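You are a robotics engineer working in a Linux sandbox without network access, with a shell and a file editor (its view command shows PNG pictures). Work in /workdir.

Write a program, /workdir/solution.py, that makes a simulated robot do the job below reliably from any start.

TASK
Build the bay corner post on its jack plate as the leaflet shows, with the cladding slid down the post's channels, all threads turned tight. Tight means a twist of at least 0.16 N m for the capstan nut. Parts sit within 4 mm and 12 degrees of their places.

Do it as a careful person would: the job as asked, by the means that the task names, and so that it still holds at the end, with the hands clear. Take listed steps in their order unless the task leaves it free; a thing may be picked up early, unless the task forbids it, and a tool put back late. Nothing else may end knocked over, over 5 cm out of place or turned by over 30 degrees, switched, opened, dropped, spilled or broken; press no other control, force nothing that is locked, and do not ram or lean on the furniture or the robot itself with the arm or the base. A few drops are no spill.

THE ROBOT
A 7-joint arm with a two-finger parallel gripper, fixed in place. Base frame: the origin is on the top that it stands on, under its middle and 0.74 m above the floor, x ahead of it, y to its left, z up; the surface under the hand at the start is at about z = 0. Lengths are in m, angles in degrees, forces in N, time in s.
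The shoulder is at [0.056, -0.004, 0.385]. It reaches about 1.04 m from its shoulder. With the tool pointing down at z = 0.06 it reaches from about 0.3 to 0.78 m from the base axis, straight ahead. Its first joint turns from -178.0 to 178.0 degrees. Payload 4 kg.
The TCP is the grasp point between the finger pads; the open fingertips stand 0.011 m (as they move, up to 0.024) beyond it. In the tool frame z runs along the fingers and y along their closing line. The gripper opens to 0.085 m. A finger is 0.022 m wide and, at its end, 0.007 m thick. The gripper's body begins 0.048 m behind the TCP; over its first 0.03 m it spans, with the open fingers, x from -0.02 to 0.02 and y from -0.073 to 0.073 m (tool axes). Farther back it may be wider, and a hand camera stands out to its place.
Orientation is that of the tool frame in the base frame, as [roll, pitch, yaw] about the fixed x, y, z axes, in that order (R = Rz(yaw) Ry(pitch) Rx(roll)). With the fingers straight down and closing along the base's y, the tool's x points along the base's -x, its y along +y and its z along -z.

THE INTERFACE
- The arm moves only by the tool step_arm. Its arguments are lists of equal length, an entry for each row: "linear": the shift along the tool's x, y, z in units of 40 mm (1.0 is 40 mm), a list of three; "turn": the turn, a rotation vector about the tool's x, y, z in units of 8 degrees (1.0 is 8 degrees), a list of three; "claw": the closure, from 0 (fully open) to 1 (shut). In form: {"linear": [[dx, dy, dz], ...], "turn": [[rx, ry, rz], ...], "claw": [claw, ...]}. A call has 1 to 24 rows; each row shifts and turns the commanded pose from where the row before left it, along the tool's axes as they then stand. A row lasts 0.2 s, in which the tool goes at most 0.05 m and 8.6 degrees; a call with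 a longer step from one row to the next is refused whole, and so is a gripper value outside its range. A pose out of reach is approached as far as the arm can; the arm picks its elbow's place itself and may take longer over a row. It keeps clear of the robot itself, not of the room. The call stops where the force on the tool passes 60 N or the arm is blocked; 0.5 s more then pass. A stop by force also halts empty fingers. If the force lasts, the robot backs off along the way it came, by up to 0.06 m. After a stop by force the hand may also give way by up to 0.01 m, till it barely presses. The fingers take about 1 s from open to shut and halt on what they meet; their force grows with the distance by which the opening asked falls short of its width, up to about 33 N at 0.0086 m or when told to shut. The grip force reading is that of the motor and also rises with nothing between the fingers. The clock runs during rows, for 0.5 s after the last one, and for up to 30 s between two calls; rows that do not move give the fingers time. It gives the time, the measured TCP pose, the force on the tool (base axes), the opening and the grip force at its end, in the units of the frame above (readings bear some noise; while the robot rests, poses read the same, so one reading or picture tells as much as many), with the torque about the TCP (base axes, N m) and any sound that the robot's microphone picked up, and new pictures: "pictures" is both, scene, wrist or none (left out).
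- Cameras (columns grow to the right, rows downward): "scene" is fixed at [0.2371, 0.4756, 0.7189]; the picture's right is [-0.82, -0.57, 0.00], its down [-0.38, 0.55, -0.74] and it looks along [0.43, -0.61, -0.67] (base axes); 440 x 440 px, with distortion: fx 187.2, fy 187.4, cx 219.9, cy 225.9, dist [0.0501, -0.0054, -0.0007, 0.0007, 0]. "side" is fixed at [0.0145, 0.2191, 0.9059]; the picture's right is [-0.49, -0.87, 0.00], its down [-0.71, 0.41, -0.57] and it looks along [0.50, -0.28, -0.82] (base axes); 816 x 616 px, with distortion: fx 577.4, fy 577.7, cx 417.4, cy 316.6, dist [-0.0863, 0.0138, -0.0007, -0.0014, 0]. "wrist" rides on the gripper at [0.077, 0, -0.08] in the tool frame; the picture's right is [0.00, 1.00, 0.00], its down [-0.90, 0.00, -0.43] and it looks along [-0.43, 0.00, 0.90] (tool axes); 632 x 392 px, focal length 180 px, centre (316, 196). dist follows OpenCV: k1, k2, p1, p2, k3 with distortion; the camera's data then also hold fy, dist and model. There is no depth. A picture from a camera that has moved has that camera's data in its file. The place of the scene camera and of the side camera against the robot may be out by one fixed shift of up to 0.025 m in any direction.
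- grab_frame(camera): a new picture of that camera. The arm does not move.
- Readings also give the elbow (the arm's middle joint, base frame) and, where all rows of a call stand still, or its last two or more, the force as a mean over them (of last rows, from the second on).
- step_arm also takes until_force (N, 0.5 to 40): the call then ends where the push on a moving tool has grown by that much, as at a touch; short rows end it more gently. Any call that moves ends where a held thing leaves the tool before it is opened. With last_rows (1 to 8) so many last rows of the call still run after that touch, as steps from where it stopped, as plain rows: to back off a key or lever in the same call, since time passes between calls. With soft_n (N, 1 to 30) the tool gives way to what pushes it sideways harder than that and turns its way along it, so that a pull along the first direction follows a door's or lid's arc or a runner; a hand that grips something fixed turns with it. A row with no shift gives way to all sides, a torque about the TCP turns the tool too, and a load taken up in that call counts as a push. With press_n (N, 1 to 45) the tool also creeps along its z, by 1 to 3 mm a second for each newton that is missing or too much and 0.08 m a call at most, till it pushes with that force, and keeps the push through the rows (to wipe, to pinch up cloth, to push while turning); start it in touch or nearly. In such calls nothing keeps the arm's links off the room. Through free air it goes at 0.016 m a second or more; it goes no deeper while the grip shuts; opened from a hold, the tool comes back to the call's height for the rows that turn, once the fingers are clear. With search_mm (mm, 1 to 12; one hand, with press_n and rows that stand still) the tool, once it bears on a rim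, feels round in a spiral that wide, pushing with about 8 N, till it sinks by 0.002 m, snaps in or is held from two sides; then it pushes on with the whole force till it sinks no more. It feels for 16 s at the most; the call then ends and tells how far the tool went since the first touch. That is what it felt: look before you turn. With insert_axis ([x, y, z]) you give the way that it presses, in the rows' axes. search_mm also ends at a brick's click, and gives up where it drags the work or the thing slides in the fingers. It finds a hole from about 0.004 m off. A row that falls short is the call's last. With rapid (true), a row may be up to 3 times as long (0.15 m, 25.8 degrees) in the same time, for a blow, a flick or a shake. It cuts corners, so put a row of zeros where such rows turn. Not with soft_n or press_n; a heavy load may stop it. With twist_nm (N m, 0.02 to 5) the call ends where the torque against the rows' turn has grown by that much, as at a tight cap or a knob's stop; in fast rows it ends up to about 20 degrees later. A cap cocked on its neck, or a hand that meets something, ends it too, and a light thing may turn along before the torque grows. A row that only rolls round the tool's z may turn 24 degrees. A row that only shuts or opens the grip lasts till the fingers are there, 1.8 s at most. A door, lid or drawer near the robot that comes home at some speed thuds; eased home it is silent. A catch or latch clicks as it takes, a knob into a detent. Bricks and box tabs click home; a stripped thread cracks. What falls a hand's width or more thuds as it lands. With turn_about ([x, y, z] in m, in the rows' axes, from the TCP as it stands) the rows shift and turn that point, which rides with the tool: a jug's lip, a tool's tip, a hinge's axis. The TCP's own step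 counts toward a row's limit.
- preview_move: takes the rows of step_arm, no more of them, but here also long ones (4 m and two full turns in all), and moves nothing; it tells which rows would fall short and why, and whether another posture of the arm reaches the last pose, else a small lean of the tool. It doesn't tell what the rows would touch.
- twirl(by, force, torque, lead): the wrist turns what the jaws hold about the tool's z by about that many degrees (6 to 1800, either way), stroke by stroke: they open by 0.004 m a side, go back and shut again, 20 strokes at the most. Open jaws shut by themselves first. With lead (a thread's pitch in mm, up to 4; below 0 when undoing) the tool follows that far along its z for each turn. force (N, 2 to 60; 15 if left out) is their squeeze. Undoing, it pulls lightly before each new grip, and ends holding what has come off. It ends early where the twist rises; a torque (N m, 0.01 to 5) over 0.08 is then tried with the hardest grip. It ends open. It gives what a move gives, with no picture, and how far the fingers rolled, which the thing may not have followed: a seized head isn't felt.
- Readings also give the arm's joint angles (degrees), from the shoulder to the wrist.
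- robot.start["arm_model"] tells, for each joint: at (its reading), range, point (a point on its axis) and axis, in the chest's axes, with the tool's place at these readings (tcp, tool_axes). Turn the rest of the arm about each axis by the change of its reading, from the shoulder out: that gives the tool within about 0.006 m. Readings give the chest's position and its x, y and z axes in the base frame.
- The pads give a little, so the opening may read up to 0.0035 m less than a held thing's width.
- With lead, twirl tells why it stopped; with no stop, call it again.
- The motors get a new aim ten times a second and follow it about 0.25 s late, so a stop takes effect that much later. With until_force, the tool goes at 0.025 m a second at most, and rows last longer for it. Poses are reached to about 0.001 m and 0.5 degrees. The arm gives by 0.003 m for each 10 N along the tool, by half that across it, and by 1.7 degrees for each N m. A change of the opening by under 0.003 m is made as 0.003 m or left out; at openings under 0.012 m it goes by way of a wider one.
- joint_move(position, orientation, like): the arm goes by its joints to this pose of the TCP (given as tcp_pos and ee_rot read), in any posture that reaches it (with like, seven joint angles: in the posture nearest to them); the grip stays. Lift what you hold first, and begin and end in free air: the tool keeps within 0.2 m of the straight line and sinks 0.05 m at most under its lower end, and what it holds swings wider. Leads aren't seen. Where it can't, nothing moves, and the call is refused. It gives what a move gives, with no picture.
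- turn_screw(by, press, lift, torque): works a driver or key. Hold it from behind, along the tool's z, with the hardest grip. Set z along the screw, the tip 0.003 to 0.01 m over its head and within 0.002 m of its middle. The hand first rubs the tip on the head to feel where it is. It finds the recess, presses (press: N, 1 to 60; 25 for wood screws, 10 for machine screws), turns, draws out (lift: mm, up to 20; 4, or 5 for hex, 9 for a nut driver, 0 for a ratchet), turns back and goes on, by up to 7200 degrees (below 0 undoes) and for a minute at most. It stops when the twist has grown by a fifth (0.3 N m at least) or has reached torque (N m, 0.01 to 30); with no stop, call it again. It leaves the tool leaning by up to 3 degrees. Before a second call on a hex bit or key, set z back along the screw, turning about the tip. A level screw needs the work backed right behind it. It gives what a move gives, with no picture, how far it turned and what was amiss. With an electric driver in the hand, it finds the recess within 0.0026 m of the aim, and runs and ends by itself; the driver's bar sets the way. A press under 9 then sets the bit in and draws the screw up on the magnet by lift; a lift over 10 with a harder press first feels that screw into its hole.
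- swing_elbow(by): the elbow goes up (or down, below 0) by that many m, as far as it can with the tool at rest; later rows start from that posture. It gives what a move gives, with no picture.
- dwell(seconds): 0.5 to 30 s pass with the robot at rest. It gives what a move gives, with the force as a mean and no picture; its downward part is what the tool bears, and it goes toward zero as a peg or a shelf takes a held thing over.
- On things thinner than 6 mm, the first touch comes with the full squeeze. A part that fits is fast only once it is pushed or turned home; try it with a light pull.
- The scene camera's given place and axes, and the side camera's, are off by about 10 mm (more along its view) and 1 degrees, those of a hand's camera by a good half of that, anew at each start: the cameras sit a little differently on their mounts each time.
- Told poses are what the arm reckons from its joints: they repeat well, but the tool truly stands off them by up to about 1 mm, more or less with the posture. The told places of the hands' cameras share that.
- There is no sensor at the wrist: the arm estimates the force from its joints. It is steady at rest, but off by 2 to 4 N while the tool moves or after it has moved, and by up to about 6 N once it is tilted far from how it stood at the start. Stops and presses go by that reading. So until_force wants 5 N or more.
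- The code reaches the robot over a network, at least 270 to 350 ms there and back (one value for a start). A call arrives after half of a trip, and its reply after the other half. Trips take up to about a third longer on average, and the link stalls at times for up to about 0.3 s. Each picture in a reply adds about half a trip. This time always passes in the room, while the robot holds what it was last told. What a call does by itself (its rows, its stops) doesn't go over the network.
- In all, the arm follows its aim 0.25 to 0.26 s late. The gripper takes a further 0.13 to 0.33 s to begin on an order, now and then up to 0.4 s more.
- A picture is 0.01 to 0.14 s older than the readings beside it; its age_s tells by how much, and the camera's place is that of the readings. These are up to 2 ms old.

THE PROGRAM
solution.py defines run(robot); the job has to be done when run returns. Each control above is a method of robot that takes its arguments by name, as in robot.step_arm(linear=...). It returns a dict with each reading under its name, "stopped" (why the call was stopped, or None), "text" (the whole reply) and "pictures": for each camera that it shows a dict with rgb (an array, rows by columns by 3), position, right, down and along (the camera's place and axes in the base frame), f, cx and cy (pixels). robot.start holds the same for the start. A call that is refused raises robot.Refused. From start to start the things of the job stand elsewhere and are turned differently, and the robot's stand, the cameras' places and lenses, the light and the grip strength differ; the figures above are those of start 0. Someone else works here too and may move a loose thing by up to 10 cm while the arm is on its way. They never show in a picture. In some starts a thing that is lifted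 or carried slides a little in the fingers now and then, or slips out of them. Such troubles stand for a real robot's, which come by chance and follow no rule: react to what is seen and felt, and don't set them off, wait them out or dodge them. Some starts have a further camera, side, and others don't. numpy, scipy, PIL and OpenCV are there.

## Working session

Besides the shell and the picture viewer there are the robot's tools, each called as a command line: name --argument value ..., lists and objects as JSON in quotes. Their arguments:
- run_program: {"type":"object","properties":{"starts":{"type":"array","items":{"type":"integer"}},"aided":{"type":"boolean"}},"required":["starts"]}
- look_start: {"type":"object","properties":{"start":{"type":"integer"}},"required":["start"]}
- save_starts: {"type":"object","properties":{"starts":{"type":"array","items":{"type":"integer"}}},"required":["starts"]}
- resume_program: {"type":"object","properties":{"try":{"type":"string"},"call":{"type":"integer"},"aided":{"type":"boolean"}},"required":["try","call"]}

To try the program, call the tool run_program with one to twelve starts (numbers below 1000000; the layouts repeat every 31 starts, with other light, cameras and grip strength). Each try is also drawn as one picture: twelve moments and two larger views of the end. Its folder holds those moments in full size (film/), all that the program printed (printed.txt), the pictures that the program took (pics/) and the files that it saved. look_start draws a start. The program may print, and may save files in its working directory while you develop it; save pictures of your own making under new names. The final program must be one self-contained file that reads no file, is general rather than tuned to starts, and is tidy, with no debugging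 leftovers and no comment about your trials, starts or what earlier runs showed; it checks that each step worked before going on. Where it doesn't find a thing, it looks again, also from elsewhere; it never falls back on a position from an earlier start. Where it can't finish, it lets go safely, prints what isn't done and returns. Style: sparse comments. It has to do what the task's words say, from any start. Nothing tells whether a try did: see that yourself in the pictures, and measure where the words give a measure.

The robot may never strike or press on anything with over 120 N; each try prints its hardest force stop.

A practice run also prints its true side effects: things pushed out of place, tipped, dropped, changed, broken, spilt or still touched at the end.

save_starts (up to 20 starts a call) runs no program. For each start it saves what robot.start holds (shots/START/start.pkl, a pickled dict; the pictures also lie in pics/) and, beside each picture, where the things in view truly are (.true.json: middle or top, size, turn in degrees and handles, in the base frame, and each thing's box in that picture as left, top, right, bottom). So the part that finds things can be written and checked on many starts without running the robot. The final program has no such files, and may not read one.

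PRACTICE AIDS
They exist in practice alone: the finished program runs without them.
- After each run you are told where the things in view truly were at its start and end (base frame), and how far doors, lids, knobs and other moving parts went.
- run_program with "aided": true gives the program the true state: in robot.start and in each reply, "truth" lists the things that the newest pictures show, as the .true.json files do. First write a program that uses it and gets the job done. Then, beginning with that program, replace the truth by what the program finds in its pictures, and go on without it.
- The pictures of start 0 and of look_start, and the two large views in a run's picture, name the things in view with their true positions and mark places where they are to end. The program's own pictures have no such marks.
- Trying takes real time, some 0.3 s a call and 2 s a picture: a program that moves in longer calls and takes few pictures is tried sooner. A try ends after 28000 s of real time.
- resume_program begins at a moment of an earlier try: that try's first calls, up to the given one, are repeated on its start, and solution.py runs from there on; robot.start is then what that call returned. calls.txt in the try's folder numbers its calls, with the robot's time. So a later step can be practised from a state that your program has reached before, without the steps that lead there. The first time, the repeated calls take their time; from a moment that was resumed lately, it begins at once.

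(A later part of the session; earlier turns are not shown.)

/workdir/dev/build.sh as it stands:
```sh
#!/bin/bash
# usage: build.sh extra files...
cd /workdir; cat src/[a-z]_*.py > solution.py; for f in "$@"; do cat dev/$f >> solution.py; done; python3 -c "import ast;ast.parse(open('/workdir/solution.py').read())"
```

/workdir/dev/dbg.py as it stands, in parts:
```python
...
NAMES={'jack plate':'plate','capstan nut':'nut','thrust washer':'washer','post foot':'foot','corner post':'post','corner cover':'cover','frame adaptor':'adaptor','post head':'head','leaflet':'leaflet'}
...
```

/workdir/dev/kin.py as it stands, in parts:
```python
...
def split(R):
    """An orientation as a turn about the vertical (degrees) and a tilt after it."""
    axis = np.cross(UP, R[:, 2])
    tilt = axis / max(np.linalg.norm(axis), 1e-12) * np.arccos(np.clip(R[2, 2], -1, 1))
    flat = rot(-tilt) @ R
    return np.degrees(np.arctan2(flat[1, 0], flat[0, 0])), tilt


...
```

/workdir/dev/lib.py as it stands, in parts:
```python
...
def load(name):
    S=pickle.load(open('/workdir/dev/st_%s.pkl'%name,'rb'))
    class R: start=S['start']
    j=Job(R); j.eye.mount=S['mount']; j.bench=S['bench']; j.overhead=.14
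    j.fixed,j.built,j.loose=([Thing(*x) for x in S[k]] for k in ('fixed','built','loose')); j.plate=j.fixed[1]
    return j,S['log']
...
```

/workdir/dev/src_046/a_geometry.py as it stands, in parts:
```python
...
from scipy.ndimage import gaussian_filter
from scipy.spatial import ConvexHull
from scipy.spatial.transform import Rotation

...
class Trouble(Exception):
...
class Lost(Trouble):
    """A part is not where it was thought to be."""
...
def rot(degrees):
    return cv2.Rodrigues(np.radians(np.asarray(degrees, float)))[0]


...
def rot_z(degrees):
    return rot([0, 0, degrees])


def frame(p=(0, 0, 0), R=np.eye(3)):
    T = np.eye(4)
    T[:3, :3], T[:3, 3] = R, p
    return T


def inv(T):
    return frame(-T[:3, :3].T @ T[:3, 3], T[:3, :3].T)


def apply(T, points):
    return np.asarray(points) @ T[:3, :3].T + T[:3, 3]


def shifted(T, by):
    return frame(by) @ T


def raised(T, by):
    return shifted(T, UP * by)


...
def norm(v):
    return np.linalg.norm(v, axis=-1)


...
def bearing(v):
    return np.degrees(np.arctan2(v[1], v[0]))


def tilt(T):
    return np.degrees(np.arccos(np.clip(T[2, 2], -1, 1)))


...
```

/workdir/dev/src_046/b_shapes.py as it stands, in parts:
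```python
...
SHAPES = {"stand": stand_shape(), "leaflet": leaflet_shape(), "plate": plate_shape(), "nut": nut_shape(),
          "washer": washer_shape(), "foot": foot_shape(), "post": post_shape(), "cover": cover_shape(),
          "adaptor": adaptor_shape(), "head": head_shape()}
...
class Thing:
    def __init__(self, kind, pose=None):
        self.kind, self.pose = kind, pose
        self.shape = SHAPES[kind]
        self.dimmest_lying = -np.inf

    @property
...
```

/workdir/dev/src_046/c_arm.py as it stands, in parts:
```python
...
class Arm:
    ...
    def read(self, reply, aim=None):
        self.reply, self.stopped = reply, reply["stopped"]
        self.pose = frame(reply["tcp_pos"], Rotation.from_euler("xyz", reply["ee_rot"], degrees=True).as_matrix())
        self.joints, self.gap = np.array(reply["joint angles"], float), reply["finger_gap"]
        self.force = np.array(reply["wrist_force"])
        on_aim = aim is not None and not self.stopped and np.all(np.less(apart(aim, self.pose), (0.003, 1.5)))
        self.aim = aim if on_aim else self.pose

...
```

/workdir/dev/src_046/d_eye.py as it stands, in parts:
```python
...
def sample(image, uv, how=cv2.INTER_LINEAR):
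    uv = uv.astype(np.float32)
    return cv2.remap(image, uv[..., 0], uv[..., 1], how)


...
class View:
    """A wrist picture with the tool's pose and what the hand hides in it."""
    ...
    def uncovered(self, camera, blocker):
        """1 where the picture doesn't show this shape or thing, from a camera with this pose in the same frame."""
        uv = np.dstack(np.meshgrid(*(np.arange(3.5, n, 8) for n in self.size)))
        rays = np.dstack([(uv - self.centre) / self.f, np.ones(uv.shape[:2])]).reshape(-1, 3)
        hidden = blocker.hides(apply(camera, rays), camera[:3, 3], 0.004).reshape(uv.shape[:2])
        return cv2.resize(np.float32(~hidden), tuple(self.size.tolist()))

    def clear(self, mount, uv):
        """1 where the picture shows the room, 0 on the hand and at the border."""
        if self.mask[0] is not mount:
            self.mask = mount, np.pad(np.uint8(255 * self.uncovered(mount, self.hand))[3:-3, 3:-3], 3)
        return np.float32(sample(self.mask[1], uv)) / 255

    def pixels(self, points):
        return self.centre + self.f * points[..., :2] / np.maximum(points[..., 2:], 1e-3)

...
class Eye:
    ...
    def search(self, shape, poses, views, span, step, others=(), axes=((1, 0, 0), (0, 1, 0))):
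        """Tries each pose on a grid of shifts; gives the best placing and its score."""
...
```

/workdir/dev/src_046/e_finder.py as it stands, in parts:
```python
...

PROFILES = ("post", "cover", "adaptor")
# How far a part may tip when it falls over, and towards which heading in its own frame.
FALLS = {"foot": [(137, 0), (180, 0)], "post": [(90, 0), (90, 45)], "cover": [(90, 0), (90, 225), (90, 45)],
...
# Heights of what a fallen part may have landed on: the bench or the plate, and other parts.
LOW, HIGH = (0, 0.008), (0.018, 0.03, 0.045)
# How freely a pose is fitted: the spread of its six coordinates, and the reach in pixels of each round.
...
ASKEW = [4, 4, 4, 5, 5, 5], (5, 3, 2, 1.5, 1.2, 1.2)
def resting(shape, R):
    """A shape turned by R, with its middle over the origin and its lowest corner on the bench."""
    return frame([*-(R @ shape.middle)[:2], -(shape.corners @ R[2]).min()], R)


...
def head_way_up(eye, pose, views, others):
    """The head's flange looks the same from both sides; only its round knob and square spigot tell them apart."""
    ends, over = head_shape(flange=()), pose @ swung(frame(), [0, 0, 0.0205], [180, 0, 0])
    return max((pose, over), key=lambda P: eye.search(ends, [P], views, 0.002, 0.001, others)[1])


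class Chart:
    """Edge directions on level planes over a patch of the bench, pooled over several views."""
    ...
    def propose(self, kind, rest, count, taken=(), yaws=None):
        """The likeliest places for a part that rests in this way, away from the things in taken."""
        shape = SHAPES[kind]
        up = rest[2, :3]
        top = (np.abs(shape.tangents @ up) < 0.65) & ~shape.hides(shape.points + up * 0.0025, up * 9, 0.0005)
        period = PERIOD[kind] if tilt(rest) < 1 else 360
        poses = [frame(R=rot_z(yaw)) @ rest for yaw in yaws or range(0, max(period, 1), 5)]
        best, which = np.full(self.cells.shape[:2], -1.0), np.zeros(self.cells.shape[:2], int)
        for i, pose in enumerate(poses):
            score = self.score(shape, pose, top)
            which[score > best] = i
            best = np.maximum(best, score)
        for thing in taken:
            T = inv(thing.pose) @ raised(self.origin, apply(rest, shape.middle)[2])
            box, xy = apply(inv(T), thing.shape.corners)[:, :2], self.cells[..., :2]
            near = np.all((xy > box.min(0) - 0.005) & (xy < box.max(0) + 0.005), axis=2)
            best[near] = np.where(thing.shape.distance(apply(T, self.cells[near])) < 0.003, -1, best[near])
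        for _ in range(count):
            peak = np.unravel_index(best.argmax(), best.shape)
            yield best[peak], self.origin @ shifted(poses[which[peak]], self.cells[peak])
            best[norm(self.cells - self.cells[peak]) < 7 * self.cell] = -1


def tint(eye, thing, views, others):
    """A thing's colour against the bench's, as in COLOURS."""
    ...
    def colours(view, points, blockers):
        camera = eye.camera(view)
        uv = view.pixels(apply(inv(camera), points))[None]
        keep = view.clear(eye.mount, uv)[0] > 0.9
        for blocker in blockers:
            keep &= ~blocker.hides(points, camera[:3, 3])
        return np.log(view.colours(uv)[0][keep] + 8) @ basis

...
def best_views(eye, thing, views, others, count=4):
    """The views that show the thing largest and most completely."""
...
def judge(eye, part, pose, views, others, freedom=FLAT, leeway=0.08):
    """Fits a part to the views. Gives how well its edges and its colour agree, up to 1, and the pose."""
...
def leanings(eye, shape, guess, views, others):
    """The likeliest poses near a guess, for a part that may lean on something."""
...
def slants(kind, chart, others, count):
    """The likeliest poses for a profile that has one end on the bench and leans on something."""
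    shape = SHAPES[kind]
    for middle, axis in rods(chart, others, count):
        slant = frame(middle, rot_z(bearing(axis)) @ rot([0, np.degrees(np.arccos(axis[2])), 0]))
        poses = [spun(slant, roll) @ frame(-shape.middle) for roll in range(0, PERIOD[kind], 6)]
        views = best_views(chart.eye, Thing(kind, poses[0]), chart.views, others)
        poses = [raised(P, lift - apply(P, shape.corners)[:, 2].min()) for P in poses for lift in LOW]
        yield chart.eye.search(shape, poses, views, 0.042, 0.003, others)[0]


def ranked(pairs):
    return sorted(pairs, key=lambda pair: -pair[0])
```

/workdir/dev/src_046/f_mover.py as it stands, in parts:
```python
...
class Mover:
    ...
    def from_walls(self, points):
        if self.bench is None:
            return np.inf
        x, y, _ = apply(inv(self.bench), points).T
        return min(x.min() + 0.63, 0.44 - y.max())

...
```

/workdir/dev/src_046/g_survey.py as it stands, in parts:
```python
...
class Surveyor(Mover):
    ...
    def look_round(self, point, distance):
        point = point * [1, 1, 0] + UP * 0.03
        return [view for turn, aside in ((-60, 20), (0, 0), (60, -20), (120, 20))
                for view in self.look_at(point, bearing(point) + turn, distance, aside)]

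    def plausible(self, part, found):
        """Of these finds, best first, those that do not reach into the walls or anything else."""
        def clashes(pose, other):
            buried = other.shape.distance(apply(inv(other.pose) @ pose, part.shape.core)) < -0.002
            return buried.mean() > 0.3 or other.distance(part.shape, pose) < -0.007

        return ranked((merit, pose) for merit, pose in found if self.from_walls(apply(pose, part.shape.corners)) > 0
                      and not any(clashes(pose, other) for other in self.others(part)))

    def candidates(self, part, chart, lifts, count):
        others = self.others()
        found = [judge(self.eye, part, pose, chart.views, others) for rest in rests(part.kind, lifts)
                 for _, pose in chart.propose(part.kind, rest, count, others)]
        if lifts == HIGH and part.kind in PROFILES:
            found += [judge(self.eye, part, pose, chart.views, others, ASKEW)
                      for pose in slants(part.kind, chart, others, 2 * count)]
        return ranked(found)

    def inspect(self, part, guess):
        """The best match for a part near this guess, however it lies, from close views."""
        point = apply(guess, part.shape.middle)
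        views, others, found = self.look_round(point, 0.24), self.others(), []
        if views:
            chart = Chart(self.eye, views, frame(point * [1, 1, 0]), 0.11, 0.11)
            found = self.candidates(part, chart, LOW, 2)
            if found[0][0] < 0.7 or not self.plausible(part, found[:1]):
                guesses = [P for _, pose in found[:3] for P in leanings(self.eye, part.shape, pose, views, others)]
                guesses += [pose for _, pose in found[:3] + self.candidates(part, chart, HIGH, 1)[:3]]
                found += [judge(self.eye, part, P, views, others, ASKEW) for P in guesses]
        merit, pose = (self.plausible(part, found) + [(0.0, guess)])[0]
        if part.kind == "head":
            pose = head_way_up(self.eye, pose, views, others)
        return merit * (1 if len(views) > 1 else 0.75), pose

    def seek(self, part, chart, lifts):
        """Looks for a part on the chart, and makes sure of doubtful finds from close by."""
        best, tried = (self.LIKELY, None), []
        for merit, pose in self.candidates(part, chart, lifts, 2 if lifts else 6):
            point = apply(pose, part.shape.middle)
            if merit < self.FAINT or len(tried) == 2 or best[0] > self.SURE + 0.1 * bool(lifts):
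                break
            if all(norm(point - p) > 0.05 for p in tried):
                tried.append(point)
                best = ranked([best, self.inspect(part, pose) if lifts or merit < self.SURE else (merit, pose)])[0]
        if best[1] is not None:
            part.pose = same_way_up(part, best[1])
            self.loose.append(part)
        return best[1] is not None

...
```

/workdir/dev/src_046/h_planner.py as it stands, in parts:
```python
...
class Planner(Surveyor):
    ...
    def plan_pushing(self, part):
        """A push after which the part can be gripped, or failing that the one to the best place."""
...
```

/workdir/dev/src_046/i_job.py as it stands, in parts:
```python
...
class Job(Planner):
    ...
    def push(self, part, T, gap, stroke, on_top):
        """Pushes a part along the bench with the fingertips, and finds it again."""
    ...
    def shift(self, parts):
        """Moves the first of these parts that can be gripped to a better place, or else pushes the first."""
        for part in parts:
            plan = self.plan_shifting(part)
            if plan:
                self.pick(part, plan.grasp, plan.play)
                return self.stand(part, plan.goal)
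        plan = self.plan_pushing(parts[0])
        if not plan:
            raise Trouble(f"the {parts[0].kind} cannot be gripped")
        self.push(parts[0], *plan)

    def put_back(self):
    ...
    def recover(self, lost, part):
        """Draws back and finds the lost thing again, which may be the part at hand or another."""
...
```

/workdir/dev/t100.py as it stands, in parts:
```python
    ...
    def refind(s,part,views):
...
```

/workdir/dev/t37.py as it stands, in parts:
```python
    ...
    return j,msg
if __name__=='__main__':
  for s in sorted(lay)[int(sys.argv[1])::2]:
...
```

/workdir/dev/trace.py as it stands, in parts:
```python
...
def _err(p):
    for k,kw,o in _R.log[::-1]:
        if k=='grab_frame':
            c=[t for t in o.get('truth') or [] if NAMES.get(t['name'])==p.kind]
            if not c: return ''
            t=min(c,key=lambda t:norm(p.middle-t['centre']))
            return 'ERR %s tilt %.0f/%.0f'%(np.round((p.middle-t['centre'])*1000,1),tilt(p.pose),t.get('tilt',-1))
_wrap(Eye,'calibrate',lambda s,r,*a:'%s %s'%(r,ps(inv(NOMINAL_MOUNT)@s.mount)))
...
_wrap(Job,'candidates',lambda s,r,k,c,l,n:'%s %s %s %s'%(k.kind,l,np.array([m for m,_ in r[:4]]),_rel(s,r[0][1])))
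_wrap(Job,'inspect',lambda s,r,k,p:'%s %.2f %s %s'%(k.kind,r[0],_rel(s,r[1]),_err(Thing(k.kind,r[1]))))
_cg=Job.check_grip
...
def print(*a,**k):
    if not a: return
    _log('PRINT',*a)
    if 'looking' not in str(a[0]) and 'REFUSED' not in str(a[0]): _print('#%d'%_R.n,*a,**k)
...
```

```bash
cd /workdir; python3 - <<'E'
import re
def sub(f,a,b):
    s=open('src/'+f).read(); assert s.count(a)==1,(f,a,s.count(a)); open('src/'+f,'w').write(s.replace(a,b))
sub('a_geometry.py','from scipy.spatial import ConvexHull\n','from scipy.spatial import ConvexHull, KDTree\n')
sub('b_shapes.py','        self.dimmest_lying = -np.inf\n','        self.dimmest_lying, self.misread = -np.inf, []\n')
sub('e_finder.py','LOW, HIGH = (0, 0.008), (0.018','LOW, HIGH = (0, 0.009), (0.018')
sub('e_finder.py','self.cells[near])) < 0.003, -1','self.cells[near])) < 0.002, -1')
sub('g_survey.py','''        """Of these finds, best first, those that do not reach into the walls or anything else."""
''','''        """Of these finds, best first, those that do not reach into anything and have not proved useless before."""
''')
sub('g_survey.py','''        return ranked((merit, pose) for merit, pose in found if self.from_walls(apply(pose, part.shape.corners)) > 0
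                      and not any(clashes(pose, other) for other in self.others(part)))
''','''        def possible(pose):
            corners = apply(pose, part.shape.corners)
            return (corners[:, 2].min() > -0.006 and self.from_walls(corners) > 0
                    and all(KDTree(wrong).query(corners)[0].max() > 0.004 for wrong in part.misread)
                    and not any(clashes(pose, other) for other in self.others(part)))

        return ranked((merit, pose) for merit, pose in found if possible(pose))
''')
sub('g_survey.py','''    def inspect(self, part, guess):
        """The best match for a part near this guess, however it lies, from close views."""
        point = apply(guess, part.shape.middle)
        views, others, found = self.look_round(point, 0.24), self.others(), []
        if views:
            chart = Chart(self.eye, views, frame(point * [1, 1, 0]), 0.11, 0.11)
            found = self.candidates(part, chart, LOW, 2)
            if found[0][0] < 0.7 or not self.plausible(part, found[:1]):
                guesses = [P for _, pose in found[:3] for P in leanings(self.eye, part.shape, pose, views, others)]
                guesses += [pose for _, pose in found[:3] + self.candidates(part, chart, HIGH, 1)[:3]]
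                found += [judge(self.eye, part, P, views, others, ASKEW) for P in guesses]
        merit, pose = (self.plausible(part, found) + [(0.0, guess)])[0]
        if part.kind == "head":
            pose = head_way_up(self.eye, pose, views, others)
        return merit * (1 if len(views) > 1 else 0.75), pose
''','''    def inspect(self, part, guess, earlier):
        """The best match for a part near this guess, however it lies; earlier views make up for missing close ones."""
        point = apply(guess, part.shape.middle)
        views, others, found = self.look_round(point, 0.24), self.others(), []
        if views:
            views += best_views(self.eye, Thing(part.kind, guess), earlier, others)[len(views):]
            chart = Chart(self.eye, views, frame(point * [1, 1, 0]), 0.11, 0.11)
            found = self.candidates(part, chart, LOW, 2)
            if found[0][0] < 0.7 or not self.plausible(part, found[:1]):
                guesses = [P for _, pose in found[:3] for P in leanings(self.eye, part.shape, pose, views, others)]
                guesses += [pose for _, pose in found[:3] + self.candidates(part, chart, HIGH, 1)[:3]]
                found += [judge(self.eye, part, P, views, others, ASKEW) for P in guesses]
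        merit, pose = (self.plausible(part, found) + [(0.0, guess)])[0]
        if part.kind == "head":
            pose = head_way_up(self.eye, pose, views, others)
        return merit * (1 if len(views) > 1 else 0.75), pose
''')
sub('g_survey.py','''                best = ranked([best, self.inspect(part, pose) if lifts or merit < self.SURE else (merit, pose)])[0]
''','''                if lifts or merit < self.SURE:
                    merit, pose = self.inspect(part, pose, chart.views)
                best = ranked([best, (merit, pose)])[0]
''')
sub('i_job.py','''        plan = self.plan_pushing(parts[0])
        if not plan:
            raise Trouble(f"the {parts[0].kind} cannot be gripped")
        self.push(parts[0], *plan)
''','''        part = parts[0]
        plan = self.plan_pushing(part)
        if plan:
            return self.push(part, *plan)
        if len(part.misread) > 1:
            raise Trouble(f"the {part.kind} cannot be gripped")
        part.misread.append(part.corners)
        raise Lost(part, "cannot be gripped as it seems to lie")
''')
E
sed -i "s/_wrap(Job,'inspect',lambda s,r,k,p:/_wrap(Job,'inspect',lambda s,r,k,p,*a:/" dev/trace.py; cat /tmp/a1.txt /tmp/a2.txt
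```

```text
046_start325 [(54, 'nut'), (143, 'washer')]
046_start322 [(75, 'washer'), (195, 'adaptor'), (213, 'adaptor')]
046_start269 [(51, 'nut')]
046_start315 [(93, 'washer'), (146, 'foot'), (222, 'cover'), (272, 'adaptor')]
046_start218 [(235, 'head')]
046_start255 [(96, 'foot'), (232, 'adaptor')]
046_start263 [(76, 'nut'), (142, 'washer'), (176, 'washer')]
046_start324 [(59, 'nut'), (187, 'cover'), (238, 'adaptor'), (270, 'adaptor'), (304, 'adaptor')]
046_start332 [(56, 'nut'), (142, 'foot'), (278, 'adaptor'), (319, 'adaptor'), (350, 'adaptor'), (380, 'adaptor'), (438, 'adaptor')]
046_start270 [(146, 'cover'), (176, 'cover'), (204, 'cover')]
```

```bash
cat /tmp/a1.txt /tmp/a2.txt | cut -c1-200 | grep -v 046_start3[23]; ls /workdir/dev/refinds | wc -l; ps aux | grep t100 | head -3
```

```text
046_start269 [(51, 'nut')]
046_start315 [(93, 'washer'), (146, 'foot'), (222, 'cover'), (272, 'adaptor')]
046_start218 [(235, 'head')]
046_start255 [(96, 'foot'), (232, 'adaptor')]
045_start9 [(158, 'washer'), (188, 'washer'), (294, 'cover'), (337, 'cover')]
036_start269 [(54, 'nut'), (218, 'adaptor'), (299, 'adaptor')]
034_start262 [(59, 'nut'), (246, 'adaptor')]
046_start263 [(76, 'nut'), (142, 'washer'), (176, 'washer')]
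046_start270 [(146, 'cover'), (176, 'cover'), (204, 'cover')]
046_start316 [(153, 'cover'), (194, 'cover'), (335, 'head')]
036_start268 [(68, 'nut'), (97, 'nut'), (206, 'post'), (319, 'adaptor')]
036_start271 [(79, 'nut'), (234, 'adaptor')]
53
agent    30171  0.0  0.0   4320  2668 ?        S    22:59   0:00 grep t100
```

```bash
cd /workdir; cat > dev/t101.py <<'E'
# refind on saved states with the current source: python3 t101.py half [pattern]
exec(open('/workdir/dev/lib.py').read())
import time
def mk(S):
    class R: start=S['start']
    j=Job(R); j.eye.mount=S['mount']; j.bench=S['bench']; j.overhead=.14
    j.fixed,j.built,j.loose=([Thing(*x) for x in S[k]] for k in ('fixed','built','loose')); j.plate=j.fixed[1]
    p=Thing(S['kind'],S['pose']); p.dimmest_lying=S['dim']; j.loose.append(p)
    for t in j.loose:
        if t.kind=='adaptor' and p.kind=='adaptor': t.dimmest_lying=S['dim']
    def look(pt,dist):
        c=[(norm((pt-q)[:2]),v) for q,d,v in S['close'] if d==dist]
        d,v=min(c,key=lambda x:x[0]) if c else (9,[])
        j.looks.append('%.0f'%(d*1000) if d<.09 else 'far')
        return [View(*s) for s,_ in v] if d<.09 else []
    j.looks=[]; j.look_round=look
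    def nope(*a): raise Trouble('scan')
    j.seek_all=nope
    return j,p,[View(*s) for s,_ in S['views']]
def err(S,p,pose):
    if pose is None: return 'none'
    t=Thing(p.kind,pose); c=[x for vs in [S['views']]+[v for _,_,v in S['close']] for _,tr in vs for x in tr or [] if NAMES.get(x['name'])==p.kind]
    if not c: return 'at %s tilt %.0f'%(np.round(t.middle*1000),tilt(pose))
    x=min(c,key=lambda x:norm(t.middle-x['centre']))
    return '%s tilt %.0f/%.0f'%(np.round((t.middle-x['centre'])*1000),tilt(pose),x.get('tilt',-1))
if __name__=='__main__':
    fs=sorted(glob.glob('/workdir/dev/refinds/*.pkl')); h=int(sys.argv[1])
    SS=[f for f in fs if len(sys.argv)<3 or any(k in f or pickle.load(open(f,'rb'))['kind']==k for k in sys.argv[2].split(','))]
    for f in SS[h::2]:
        S=pickle.load(open(f,'rb')); j,p,views=mk(S); t0=time.time(); ms=[]
        ins=j.inspect
        def i2(*a): r=ins(*a); ms.append(round(r[0],2)); return r
        j.inspect=i2
        try: j.refind(p,views); pose=p.pose
        except Trouble: pose=p.pose if p in j.loose else None
        print(f.split('/')[-1][:-4].replace('_start',' '),p.kind,'| was',err(S,p,S['found']),'| now',err(S,p,pose),np.array(ms),'%.0fs'%(time.time()-t0),flush=True)
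E
export OMP_NUM_THREADS=1 OPENBLAS_NUM_THREADS=1
python3 dev/t101.py 0 washer,nut,046_start322 > /tmp/a1.txt 2>&1 & python3 dev/t101.py 1 washer,nut,046_start322 > /tmp/b1.txt 2>&1; wait; sort /tmp/a1.txt /tmp/b1.txt
```

```text
034 262_59 nut | was [ 1.  0. -3.] tilt 0/0 | now [ 1.  0. -2.] tilt 0/0 [0.62] 17s
034 263_110 washer | was [-0. -1. -1.] tilt 0/0 | now [-0. -1. -1.] tilt 0/0 [0.71] 2s
036 268_68 nut | was [ 1.  1. -1.] tilt 0/0 | now [ 1.  1. -1.] tilt 0/0 [0.76] 1s
036 268_97 nut | was [ 0.  0. -1.] tilt 0/0 | now [ 0.  0. -1.] tilt 0/0 [0.74] 2s
036 269_54 nut | was [ 0.  0. -1.] tilt 0/0 | now [ 0.  0. -1.] tilt 0/0 [0.73] 2s
036 271_79 nut | was [ 0. -0. -1.] tilt 0/0 | now [ 0. -0. -1.] tilt 0/0 [0.72] 1s
045 9_158 washer | was [ 1. -1. -0.] tilt 0/0 | now [ 1. -1. -0.] tilt 0/0 [0.74] 2s
045 9_188 washer | was [ 0. -0. -1.] tilt 0/0 | now [ 0. -0. -1.] tilt 0/0 [0.74] 2s
046 263_142 washer | was [-0. -0.  0.] tilt 5/180 | now [-0. -0. -1.] tilt 0/180 [0.65] 12s
046 263_176 washer | was [-1. -0. -4.] tilt 20/180 | now [-1. -0. -1.] tilt 0/180 [0.66] 16s
046 263_76 nut | was [-0. -0. -1.] tilt 0/0 | now [-0. -0. -1.] tilt 0/0 [0.72] 2s
046 269_51 nut | was [-0. -0. -1.] tilt 0/0 | now [-0. -0. -1.] tilt 0/0 [0.73] 2s
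046 315_93 washer | was [ 0. -0. -1.] tilt 0/0 | now [ 0. -0. -1.] tilt 0/0 [0.66] 12s
046 322_195 adaptor | was [-40. -25.  -8.] tilt 81/90 | now [0. 1. 0.] tilt 90/90 [0.51] 50s
046 322_213 adaptor | was [-123.   35.  -43.] tilt 81/0 | now [ 1.  1. -0.] tilt 90/90 [0.64] 43s
046 322_75 washer | was [ 1.  1. -0.] tilt 0/0 | now [ 1.  1. -0.] tilt 0/0 [0.69] 10s
046 324_59 nut | was [-0.  0. -1.] tilt 0/0 | now [-0.  0. -1.] tilt 0/0 [0.6] 11s
046 325_143 washer | was none | now none [0.] 2s
046 325_54 nut | was [-1. -0. -2.] tilt 0/0 | now [-1. -0. -2.] tilt 0/0 [0.71] 1s
046 332_56 nut | was [-1.  0. -1.] tilt 0/0 | now [-1.  0. -1.] tilt 0/0 [0.68] 10s
```

```bash
cd /workdir; cat > dev/t102.py <<'E'
import sys; sys.argv=sys.argv[:1]+sys.argv[1:]
__name__='x'; exec(open('/workdir/dev/t101.py').read())
fs=sorted(glob.glob('/workdir/dev/refinds/*.pkl'))
for f in [f for f in fs if pickle.load(open(f,'rb'))['kind'] in('washer','nut')][int(sys.argv[1])::2]:
    S=pickle.load(open(f,'rb')); j,p,views=mk(S); j.loose.remove(p); t0=time.time()
    ch=Chart(j.eye,views,frame(p.middle*[1,1,0]),.27,.27); oth=j.others()
    rest=resting(p.shape,rot([0,90,0]))
    pr=list(ch.propose(p.kind,rest,8,oth,yaws=range(0,180,5)))
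    r=[(judge(j.eye,p,P,views,oth),i) for i,(s,P) in enumerate(pr)]
    r.sort(key=lambda x:-x[0][0])
    print(f.split('/')[-1][:-4].replace('_start',' '),p.kind,*['%.2f #%d %s;'%(m,i,err(S,p,P).split(' tilt')[0]) for (m,P),i in r[:2]],'%.0fs'%(time.time()-t0),flush=True)
E
export OMP_NUM_THREADS=1 OPENBLAS_NUM_THREADS=1
python3 dev/t102.py 0 > /tmp/a1.txt 2>&1 & python3 dev/t102.py 1 > /tmp/b1.txt 2>&1; wait; sort /tmp/a1.txt /tmp/b1.txt
```

```text
034 262_59 nut 0.28 #3 [-9. 50.  3.]; 0.09 #7 [269. -88.   3.]; 3s
034 263_110 washer 0.47 #5 [191.   2.  14.]; 0.38 #6 [82. 74. 14.]; 1s
036 268_68 nut 0.37 #0 [ 42. 128.  13.]; 0.34 #3 [ 50. 136.  13.]; 3s
036 268_97 nut 0.33 #0 [ 39. 122.  13.]; 0.30 #5 [ 48. 132.  13.]; 3s
036 269_54 nut 0.24 #7 [ 62. 131.  13.]; 0.23 #2 [ 67. 147.  13.]; 3s
036 271_79 nut 0.25 #4 [-111.  205.   13.]; 0.22 #2 [-44. 255.  13.]; 3s
045 9_158 washer 0.50 #2 [157. -12.  14.]; 0.49 #0 [148. -21.  14.]; 1s
045 9_188 washer 0.55 #3 [ 97. 119.  14.]; 0.49 #2 [123.  37.  14.]; 1s
046 263_142 washer 0.46 #2 [ 116. -113.    4.]; 0.23 #7 [   7. -165.    4.]; 1s
046 263_176 washer 0.15 #6 [214.   3.   4.]; 0.13 #7 [217. 109.   4.]; 1s
046 263_76 nut 0.43 #7 [   6. -126.   13.]; 0.37 #0 [  91. -264.   13.]; 3s
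046 269_51 nut 0.33 #6 [-185.  -67.   13.]; 0.09 #4 [100. 214.  13.]; 3s
046 315_93 washer 0.32 #5 [ 36. 265.  14.]; 0.27 #1 [  56. -195.   14.]; 1s
046 322_75 washer 0.13 #3 [ 39. 205.  14.]; 0.13 #6 [ -61. -193.   14.]; 1s
046 324_59 nut 0.42 #5 [146.  35.  13.]; 0.42 #2 [155.  44.  13.]; 3s
046 325_143 washer 0.34 #6 [138.   5.   1.]; 0.24 #4 [220. -69.   1.]; 1s
046 325_54 nut 0.43 #0 [144. 216.  13.]; 0.31 #3 [ 33. 220.  13.]; 3s
046 332_56 nut 0.39 #1 [ 99. 138.  13.]; 0.37 #6 [ 99. 154.  13.]; 3s
```

```bash
cd /workdir; python3 - <<'E'
def sub(f,a,b):
    s=open('src/'+f).read(); assert s.count(a)==1,(f,a,s.count(a)); open('src/'+f,'w').write(s.replace(a,b))
sub('e_finder.py','''PROFILES = ("post", "cover", "adaptor")
''','''PROFILES, RINGS = ("post", "cover", "adaptor"), ("nut", "washer")
''')
sub('e_finder.py','''def ranked(pairs):
''','''def rims(kind, chart, others, count):
    """The likeliest poses for a ring that stands on its rim, where all views show something unlike the bench."""
    shape, eye = SHAPES[kind], chart.eye
    spots = apply(raised(chart.origin, shape.radius), chart.cells)
    total, weights = 0, 0.5
    for view in chart.views:
        camera = eye.camera(view)
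        uv = view.pixels(apply(inv(camera), spots))
        free = view.clear(eye.mount, uv) * sample(np.prod([view.uncovered(camera, t) for t in others], axis=0), uv)
        shades = np.uint8(45 * np.log(view.colours(uv) + 8))
        total += free * np.sqrt(norm(np.float32(shades) - cv2.medianBlur(shades, 51)))
        weights += free
    odd = gaussian_filter(total / weights, 2)
    for _ in range(count):
        spot = spots[np.unravel_index(odd.argmax(), odd.shape)]
        odd[norm(spots - spot) < 0.04] = 0
        turns = [rot_z(bearing(spot) + yaw) @ rot([0, -90, 0]) for yaw in range(-90, 90, 6)]
        poses = [shifted(resting(shape, R), [*spot[:2], lift]) for R in turns for lift in LOW]
        yield eye.search(shape, poses, best_views(eye, Thing(kind, poses[0]), chart.views, others), 0.01, 0.001)[0]


def ranked(pairs):
''')
sub('g_survey.py','''        if lifts == HIGH and part.kind in PROFILES:
            found += [judge(self.eye, part, pose, chart.views, others, ASKEW)
                      for pose in slants(part.kind, chart, others, 2 * count)]
''','''        if lifts == HIGH and part.kind in PROFILES + RINGS:
            poses = (rims if part.kind in RINGS else slants)(part.kind, chart, others, 2 * count)
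            found += [judge(self.eye, part, pose, chart.views, others, ASKEW) for pose in poses]
''')
E
sed -i 's/pr=list(ch.propose.*/pr=[(0,P) for P in rims(p.kind,ch,oth,4)]/; s/judge(j.eye,p,P,views,oth)/judge(j.eye,p,P,views,oth,ASKEW)/' dev/t102.py
export OMP_NUM_THREADS=1 OPENBLAS_NUM_THREADS=1
python3 dev/t102.py 0 > /tmp/a1.txt 2>&1 & python3 dev/t102.py 1 > /tmp/b1.txt 2>&1; wait; sort /tmp/a1.txt /tmp/b1.txt
```

```text
034 262_59 nut 0.10 #0 [157.  -3.   4.]; -0.04 #2 [ -1. 111.   5.]; 2s
034 263_110 washer 0.41 #1 [141. -82.  24.]; 0.25 #3 [ -31. -146.   21.]; 3s
036 268_68 nut 0.32 #3 [ 234. -240.   24.]; 0.12 #0 [-5. 11.  5.]; 2s
036 268_97 nut 0.14 #0 [-1.  4. 22.]; 0.09 #2 [ 216. -250.   17.]; 2s
036 269_54 nut 0.19 #0 [-1. -0. 10.]; 0.08 #2 [-93.  22.  11.]; 3s
036 271_79 nut 0.38 #3 [-57. 287.   8.]; 0.14 #0 [12. -7. 24.]; 2s
045 9_158 washer 0.37 #3 [-174.  -73.   13.]; 0.33 #2 [-161. -106.   13.]; 3s
045 9_188 washer 0.34 #2 [-196.  -65.   13.]; 0.32 #3 [-90. 134.  19.]; 3s
046 263_142 washer 0.33 #3 [ 199. -353.   10.]; 0.19 #1 [   7. -157.   11.]; 2s
046 263_176 washer 0.35 #1 [ 165. -112.   -0.]; 0.22 #3 [ 43. 140.  12.]; 3s
046 263_76 nut 0.17 #0 [ 10. -11.  25.]; 0.01 #1 [  80. -244.   12.]; 3s
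046 269_51 nut 0.35 #3 [-186.  -60.   23.]; 0.14 #2 [-201. -279.   23.]; 3s
046 315_93 washer 0.31 #3 [117.  76.  15.]; 0.23 #2 [ 41. -51.   3.]; 3s
046 322_75 washer 0.46 #3 [-174.  124.   26.]; 0.31 #2 [-17. 230.   8.]; 3s
046 324_59 nut 0.13 #1 [242.  66.  19.]; 0.11 #0 [-6.  5.  5.]; 2s
046 325_143 washer 0.52 #0 [ 1. -0. -1.]; 0.24 #2 [ 178. -227.    9.]; 2s
046 325_54 nut 0.18 #0 [-1. -1. 16.]; -0.03 #3 [97. 89. 19.]; 3s
046 332_56 nut 0.28 #3 [-13. 117.  23.]; 0.08 #0 [ -0. -10.  10.]; 3s
```

```bash
cd /workdir; cat > dev/t103.py <<'E'
__name__='x'; exec(open('/workdir/dev/t101.py').read())
import inspect as I
src=open('/workdir/src/e_finder.py').read(); a=src.index('def rims'); b=src.index('def ranked')
exec(src[a:b].replace('        odd[norm','        V.append(odd.max()); odd[norm'))
fs=sorted(glob.glob('/workdir/dev/refinds/*.pkl'))
for f in [f for f in fs if pickle.load(open(f,'rb'))['kind'] in('washer','nut')][int(sys.argv[1])::2]:
    S=pickle.load(open(f,'rb')); j,p,views=mk(S); j.loose.remove(p); V=[]
    ch=Chart(j.eye,views,frame(p.middle*[1,1,0]),.27,.27); oth=j.others()
    r=[judge(j.eye,p,P,views,oth,ASKEW) for P in rims(p.kind,ch,oth,4)]
    d=lambda P:norm(np.array(err(S,p,P).split(']')[0][1:].split(),float)[:2])
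    print(f.split('/')[-1][:-4].replace('_start',' '),p.kind,*['%s%.1f m%.2f b%.1f;'%('*'*int(d(P)<20),v,m,tint(j.eye,Thing(p.kind,P),views,oth)[2]) for v,(m,P) in zip(V,r)],flush=True)
E
export OMP_NUM_THREADS=1 OPENBLAS_NUM_THREADS=1
python3 dev/t103.py 0 > /tmp/a1.txt 2>&1 & python3 dev/t103.py 1 > /tmp/b1.txt 2>&1; wait; sort /tmp/a1.txt /tmp/b1.txt
```

```text
034 262_59 nut 4.7 m0.10 b-0.3; 4.7 m-0.05 b-0.3; 4.7 m-0.04 b0.0; 4.6 m-0.05 b-0.4;
034 263_110 washer *6.3 m0.16 b-0.2; 5.8 m0.41 b-0.4; 5.6 m0.24 b-0.4; 4.9 m0.25 b-0.6;
036 268_68 nut *7.6 m0.12 b0.6; 6.6 m-0.03 b-1.1; 5.5 m-0.03 b-1.0; 5.2 m0.32 b-0.0;
036 268_97 nut *7.5 m0.14 b0.4; 6.4 m-0.02 b-0.9; 5.5 m0.09 b-0.4; 5.1 m-0.04 b-0.5;
036 269_54 nut *7.4 m0.19 b0.4; 5.9 m-0.05 b-0.6; 4.3 m0.08 b-0.4; 3.9 m-0.05 b-0.2;
036 271_79 nut *7.1 m0.14 b0.4; 4.6 m-0.04 b-0.6; 4.6 m-0.05 b0.4; 4.4 m0.38 b0.3;
045 9_158 washer 6.5 m0.10 b-0.7; *6.0 m0.11 b-0.1; 6.0 m0.33 b-1.0; 4.9 m0.37 b-0.5;
045 9_188 washer *6.4 m0.16 b-0.4; 5.7 m0.22 b-0.4; 5.6 m0.34 b-0.9; 5.4 m0.32 b-0.8;
046 263_142 washer 6.8 m0.15 b-0.5; 5.4 m0.19 b-0.6; 4.8 m-0.00 b-0.0; 4.5 m0.33 b-0.5;
046 263_176 washer 6.3 m0.19 b-0.7; 3.7 m0.35 b-0.3; 3.6 m0.18 b-0.3; 3.6 m0.22 b-0.3;
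046 263_76 nut *7.6 m0.17 b0.0; 4.9 m0.01 b-0.6; 3.1 m-0.05 b-0.0; 2.8 m-0.02 b-0.3;
046 269_51 nut *6.7 m0.13 b0.4; 5.9 m-0.05 b-0.1; 5.4 m0.14 b-1.0; 5.3 m0.35 b-0.5;
046 315_93 washer 6.1 m0.17 b-0.7; *6.0 m0.12 b-0.3; 5.0 m0.23 b-0.7; 4.1 m0.31 b-0.4;
046 322_75 washer *5.9 m0.16 b-0.3; 5.3 m-0.05 b-0.2; 3.6 m0.31 b-0.4; 3.6 m0.46 b-0.2;
046 324_59 nut *5.6 m0.11 b0.4; 5.0 m0.13 b-0.2; 4.7 m-0.05 b-0.4; 3.7 m-0.04 b0.1;
046 325_143 washer *8.8 m0.52 b-1.6; 6.2 m0.24 b-0.7; 4.1 m0.24 b-0.6; 3.5 m0.19 b-0.3;
046 325_54 nut *7.7 m0.18 b0.3; 6.0 m-0.05 b-0.3; 4.1 m-0.05 b-0.7; 4.0 m-0.03 b-0.0;
046 332_56 nut *5.6 m0.08 b0.3; 3.7 m-0.03 b-0.2; 3.4 m-0.04 b0.2; 3.3 m0.28 b0.1;
```

```bash
cd /workdir; sed -i 's/(part.kind, chart, others, 2 \* count)/(part.kind, chart, others, count)/' src/g_survey.py; sed -i 's/in rods(chart, others, count):/in rods(chart, others, 2 * count):/' src/e_finder.py; dev/build.sh dbg.py trace.py; awk 'length>120' src/*.py; sed -n 128,134p runs/046_start325/calls.txt | cut -c1-150; cat dev/chaos8.py
```

```text
128 553.6 s step_arm
129 555.5 s step_arm
130 558.1 s step_arm
131 560.8 s step_arm
132 562.3 s step_arm
133 564.5 s step_arm
134 566.1 s step_arm

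def _try(s,part,f):
    try: f()
    except Lost as e:
        _log('PRINT',e); s.recover(e.part,part); return False
    return True
def _inst(s,part):
    if part.kind!='cover': return
    rest=rests('cover',(0,))[2]
    def ridge_up():
        plan=s.best_pick(part,end_grasps(),.016,lambda p,g:next(s.places(p,g,rest[:3,:3],[rest@g.pose]),(np.inf,None)))
        if not plan: return s.shift([part])
        s.pick(part,*plan[:2]); s.stand(part,plan[2])
    for _ in range(3):
        if tilt(part.pose)<20: _try(s,part,ridge_up)
    _log('CHAOS down',np.round(part.pose[2,:3],1))
    if tilt(part.pose)<20: return
    G=laying_grasps(part.kind)
    plan=s.best_pick(part,G,.016,s.best_lay) or s.best_pick(part,G,.008,s.best_lay)
    _log('CHAOS lay',part.kind,plan and (plan[0].lean,plan[0].width,plan[0].slide),'up',np.round(part.pose[2,:3],1))
    if plan:
        _try(s,part,lambda:(s.pick(part,*plan[:2]),s.stand(part,plan[2]))); _log('CHAOS laid',(part.middle-apply(plan[2],part.shape.middle))*1000,'turn %.0f'%apart(part.pose,plan[2])[1])
    for n in range(4):
        if _try(s,part,lambda:s.shift([part])): break
    s.look_at(part.middle,bearing(part.middle),.3)
    _log('CHAOS end',part.kind,n,_err(part))
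Job.install=_inst
```

```bash
cd /workdir; ls dev/*.py | grep -v '/t[0-9]' | tr '\n' ' '; for f in dev/resum*.py dev/splice*.py; do [ -f $f ] && echo "== $f" && cat $f; done
```

```text
dev/base.py dev/chaos.py dev/chaos2.py dev/chaos3.py dev/chaos4.py dev/chaos5.py dev/chaos6.py dev/chaos7.py dev/chaos8.py dev/check.py dev/data.py dev/dbg.py dev/e1.py dev/e2.py dev/ends.py dev/ends2.py dev/ends3.py dev/geo.py dev/gfit.py dev/gs.py dev/kin.py dev/lib.py dev/mkcal.py dev/mklay.py dev/ov.py dev/ov2.py dev/pics.py dev/replay.py dev/slips.py dev/solution_035_clean.py dev/solution_038_clean.py dev/solution_041_clean.py dev/state.py dev/tent.py dev/tent2.py dev/tent3.py dev/trace.py dev/tries.py dev/vis.py dev/x1.py dev/x2.py dev/x3.py 
```

```bash
cd /workdir; cat > dev/mkresume.py <<'E'
import pickle,sys,numpy as np
S=pickle.load(open('/workdir/dev/refinds/%s.pkl'%sys.argv[1],'rb'))
L=lambda T:np.round(T,6).tolist()
D={k:[(n,L(T)) for n,T in S[k]] for k in('fixed','built','loose')}
D.update(mount=L(S['mount']),bench=L(S['bench']),kind=S['kind'],pose=L(S['pose']),dim=max(-9.,float(S['dim'])))
open('/workdir/dev/res.py','w').write('''
_D=%r
def _sv(s,parts):
    s.eye.mount=np.array(_D['mount']); s.bench=np.array(_D['bench']); s.overhead=s.OVERHEAD
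    s.fixed=[Thing(k,np.array(T)) for k,T in _D['fixed']]; s.plate=s.fixed[1]; free=list(parts)
    for L,src in((s.built,_D['built']),(s.loose,[(_D['kind'],_D['pose'])]+_D['loose'])):
        for k,T in src:
            p=next(p for p in free if p.kind==k); free.remove(p); p.pose=np.array(T); L.append(p)
    s.loose[0].dimmest_lying=_D['dim']
    s.recover(s.loose[0],next(p for p in parts if p not in s.built))
_in=Job.install
Job.survey=_sv; Job.install=lambda s,p:None if p in s.built else _in(s,p)
'''%D)
E
python3 dev/mkresume.py 046_start325_143; dev/build.sh dbg.py trace.py res.py; grep -n "arm_model" src/*.py; python3 - <<'E'
import pickle
L=pickle.load(open('/workdir/runs/046_start325/log.pkl','rb')); print(L[131][2].keys())
E
```

```text
src/c_arm.py:9:        model = start["arm_model"]
dict_keys(['stopped', 'text', 'time', 'tcp_pos', 'ee_rot', 'wrist_force', 'wrist_torque', 'finger_gap', 'grasp_force', 'joint angles', 'elbow', "joints allow a turn about the tool's z of", 'chest position', 'chest axes', 'heard', 'stopped in row 10', 'truth', 'pictures'])
```

resume_program --try "046_start325" --call 131 --aided true

```text
start 325: the program ran to its end; ended at 1032 s after 240 calls; force stops 0; side effects: none; picture: runs/047_start325/film.png
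truly, at the start (base frame, m): thrust washer middle [0.393, -0.029, 0.004], turned 112.0 degrees; post foot middle [0.467, 0.092, 0.015], turned 29.0 degrees; corner post middle [0.305, 0.541, 0.055], turned 30.0 degrees; frame adaptor middle [0.324, 0.066, 0.055], turned 53.0 degrees; frame adaptor middle [0.531, -0.125, 0.055], turned -133.0 degrees; corner cover middle [0.337, 0.422, 0.055], turned -167.0 degrees; post head middle [0.317, -0.207, 0.02], turned -3.0 degrees; capstan nut middle [0.215, -0.038, 0.009], turned -176.0 degrees; leaflet middle [0.659, 0.184, 0.133], turned -90.0 degrees; jack plate middle [0.31, 0.2, 0.03], turned -90.0 degrees
truly, at the end (base frame, m): thrust washer middle [0.31, 0.2, 0.036], turned 143.0 degrees; post foot middle [0.31, 0.2, 0.055], turned 0.0 degrees; corner post middle [0.31, 0.2, 0.101], turned 1.0 degrees; frame adaptor middle [0.31, 0.168, 0.101], turned -90.0 degrees; frame adaptor middle [0.341, 0.2, 0.101], turned 0.0 degrees; corner cover middle [0.305, 0.205, 0.101], turned 90.0 degrees; post head middle [0.31, 0.2, 0.158], turned 91.0 degrees; capstan nut middle [0.31, 0.2, 0.023], turned -163.0 degrees; jack plate middle [0.31, 0.2, 0.03], turned -91.0 degrees; leaflet middle [0.661, 0.183, 0.133], turned -89.0 degrees
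#238 The post is built.
```

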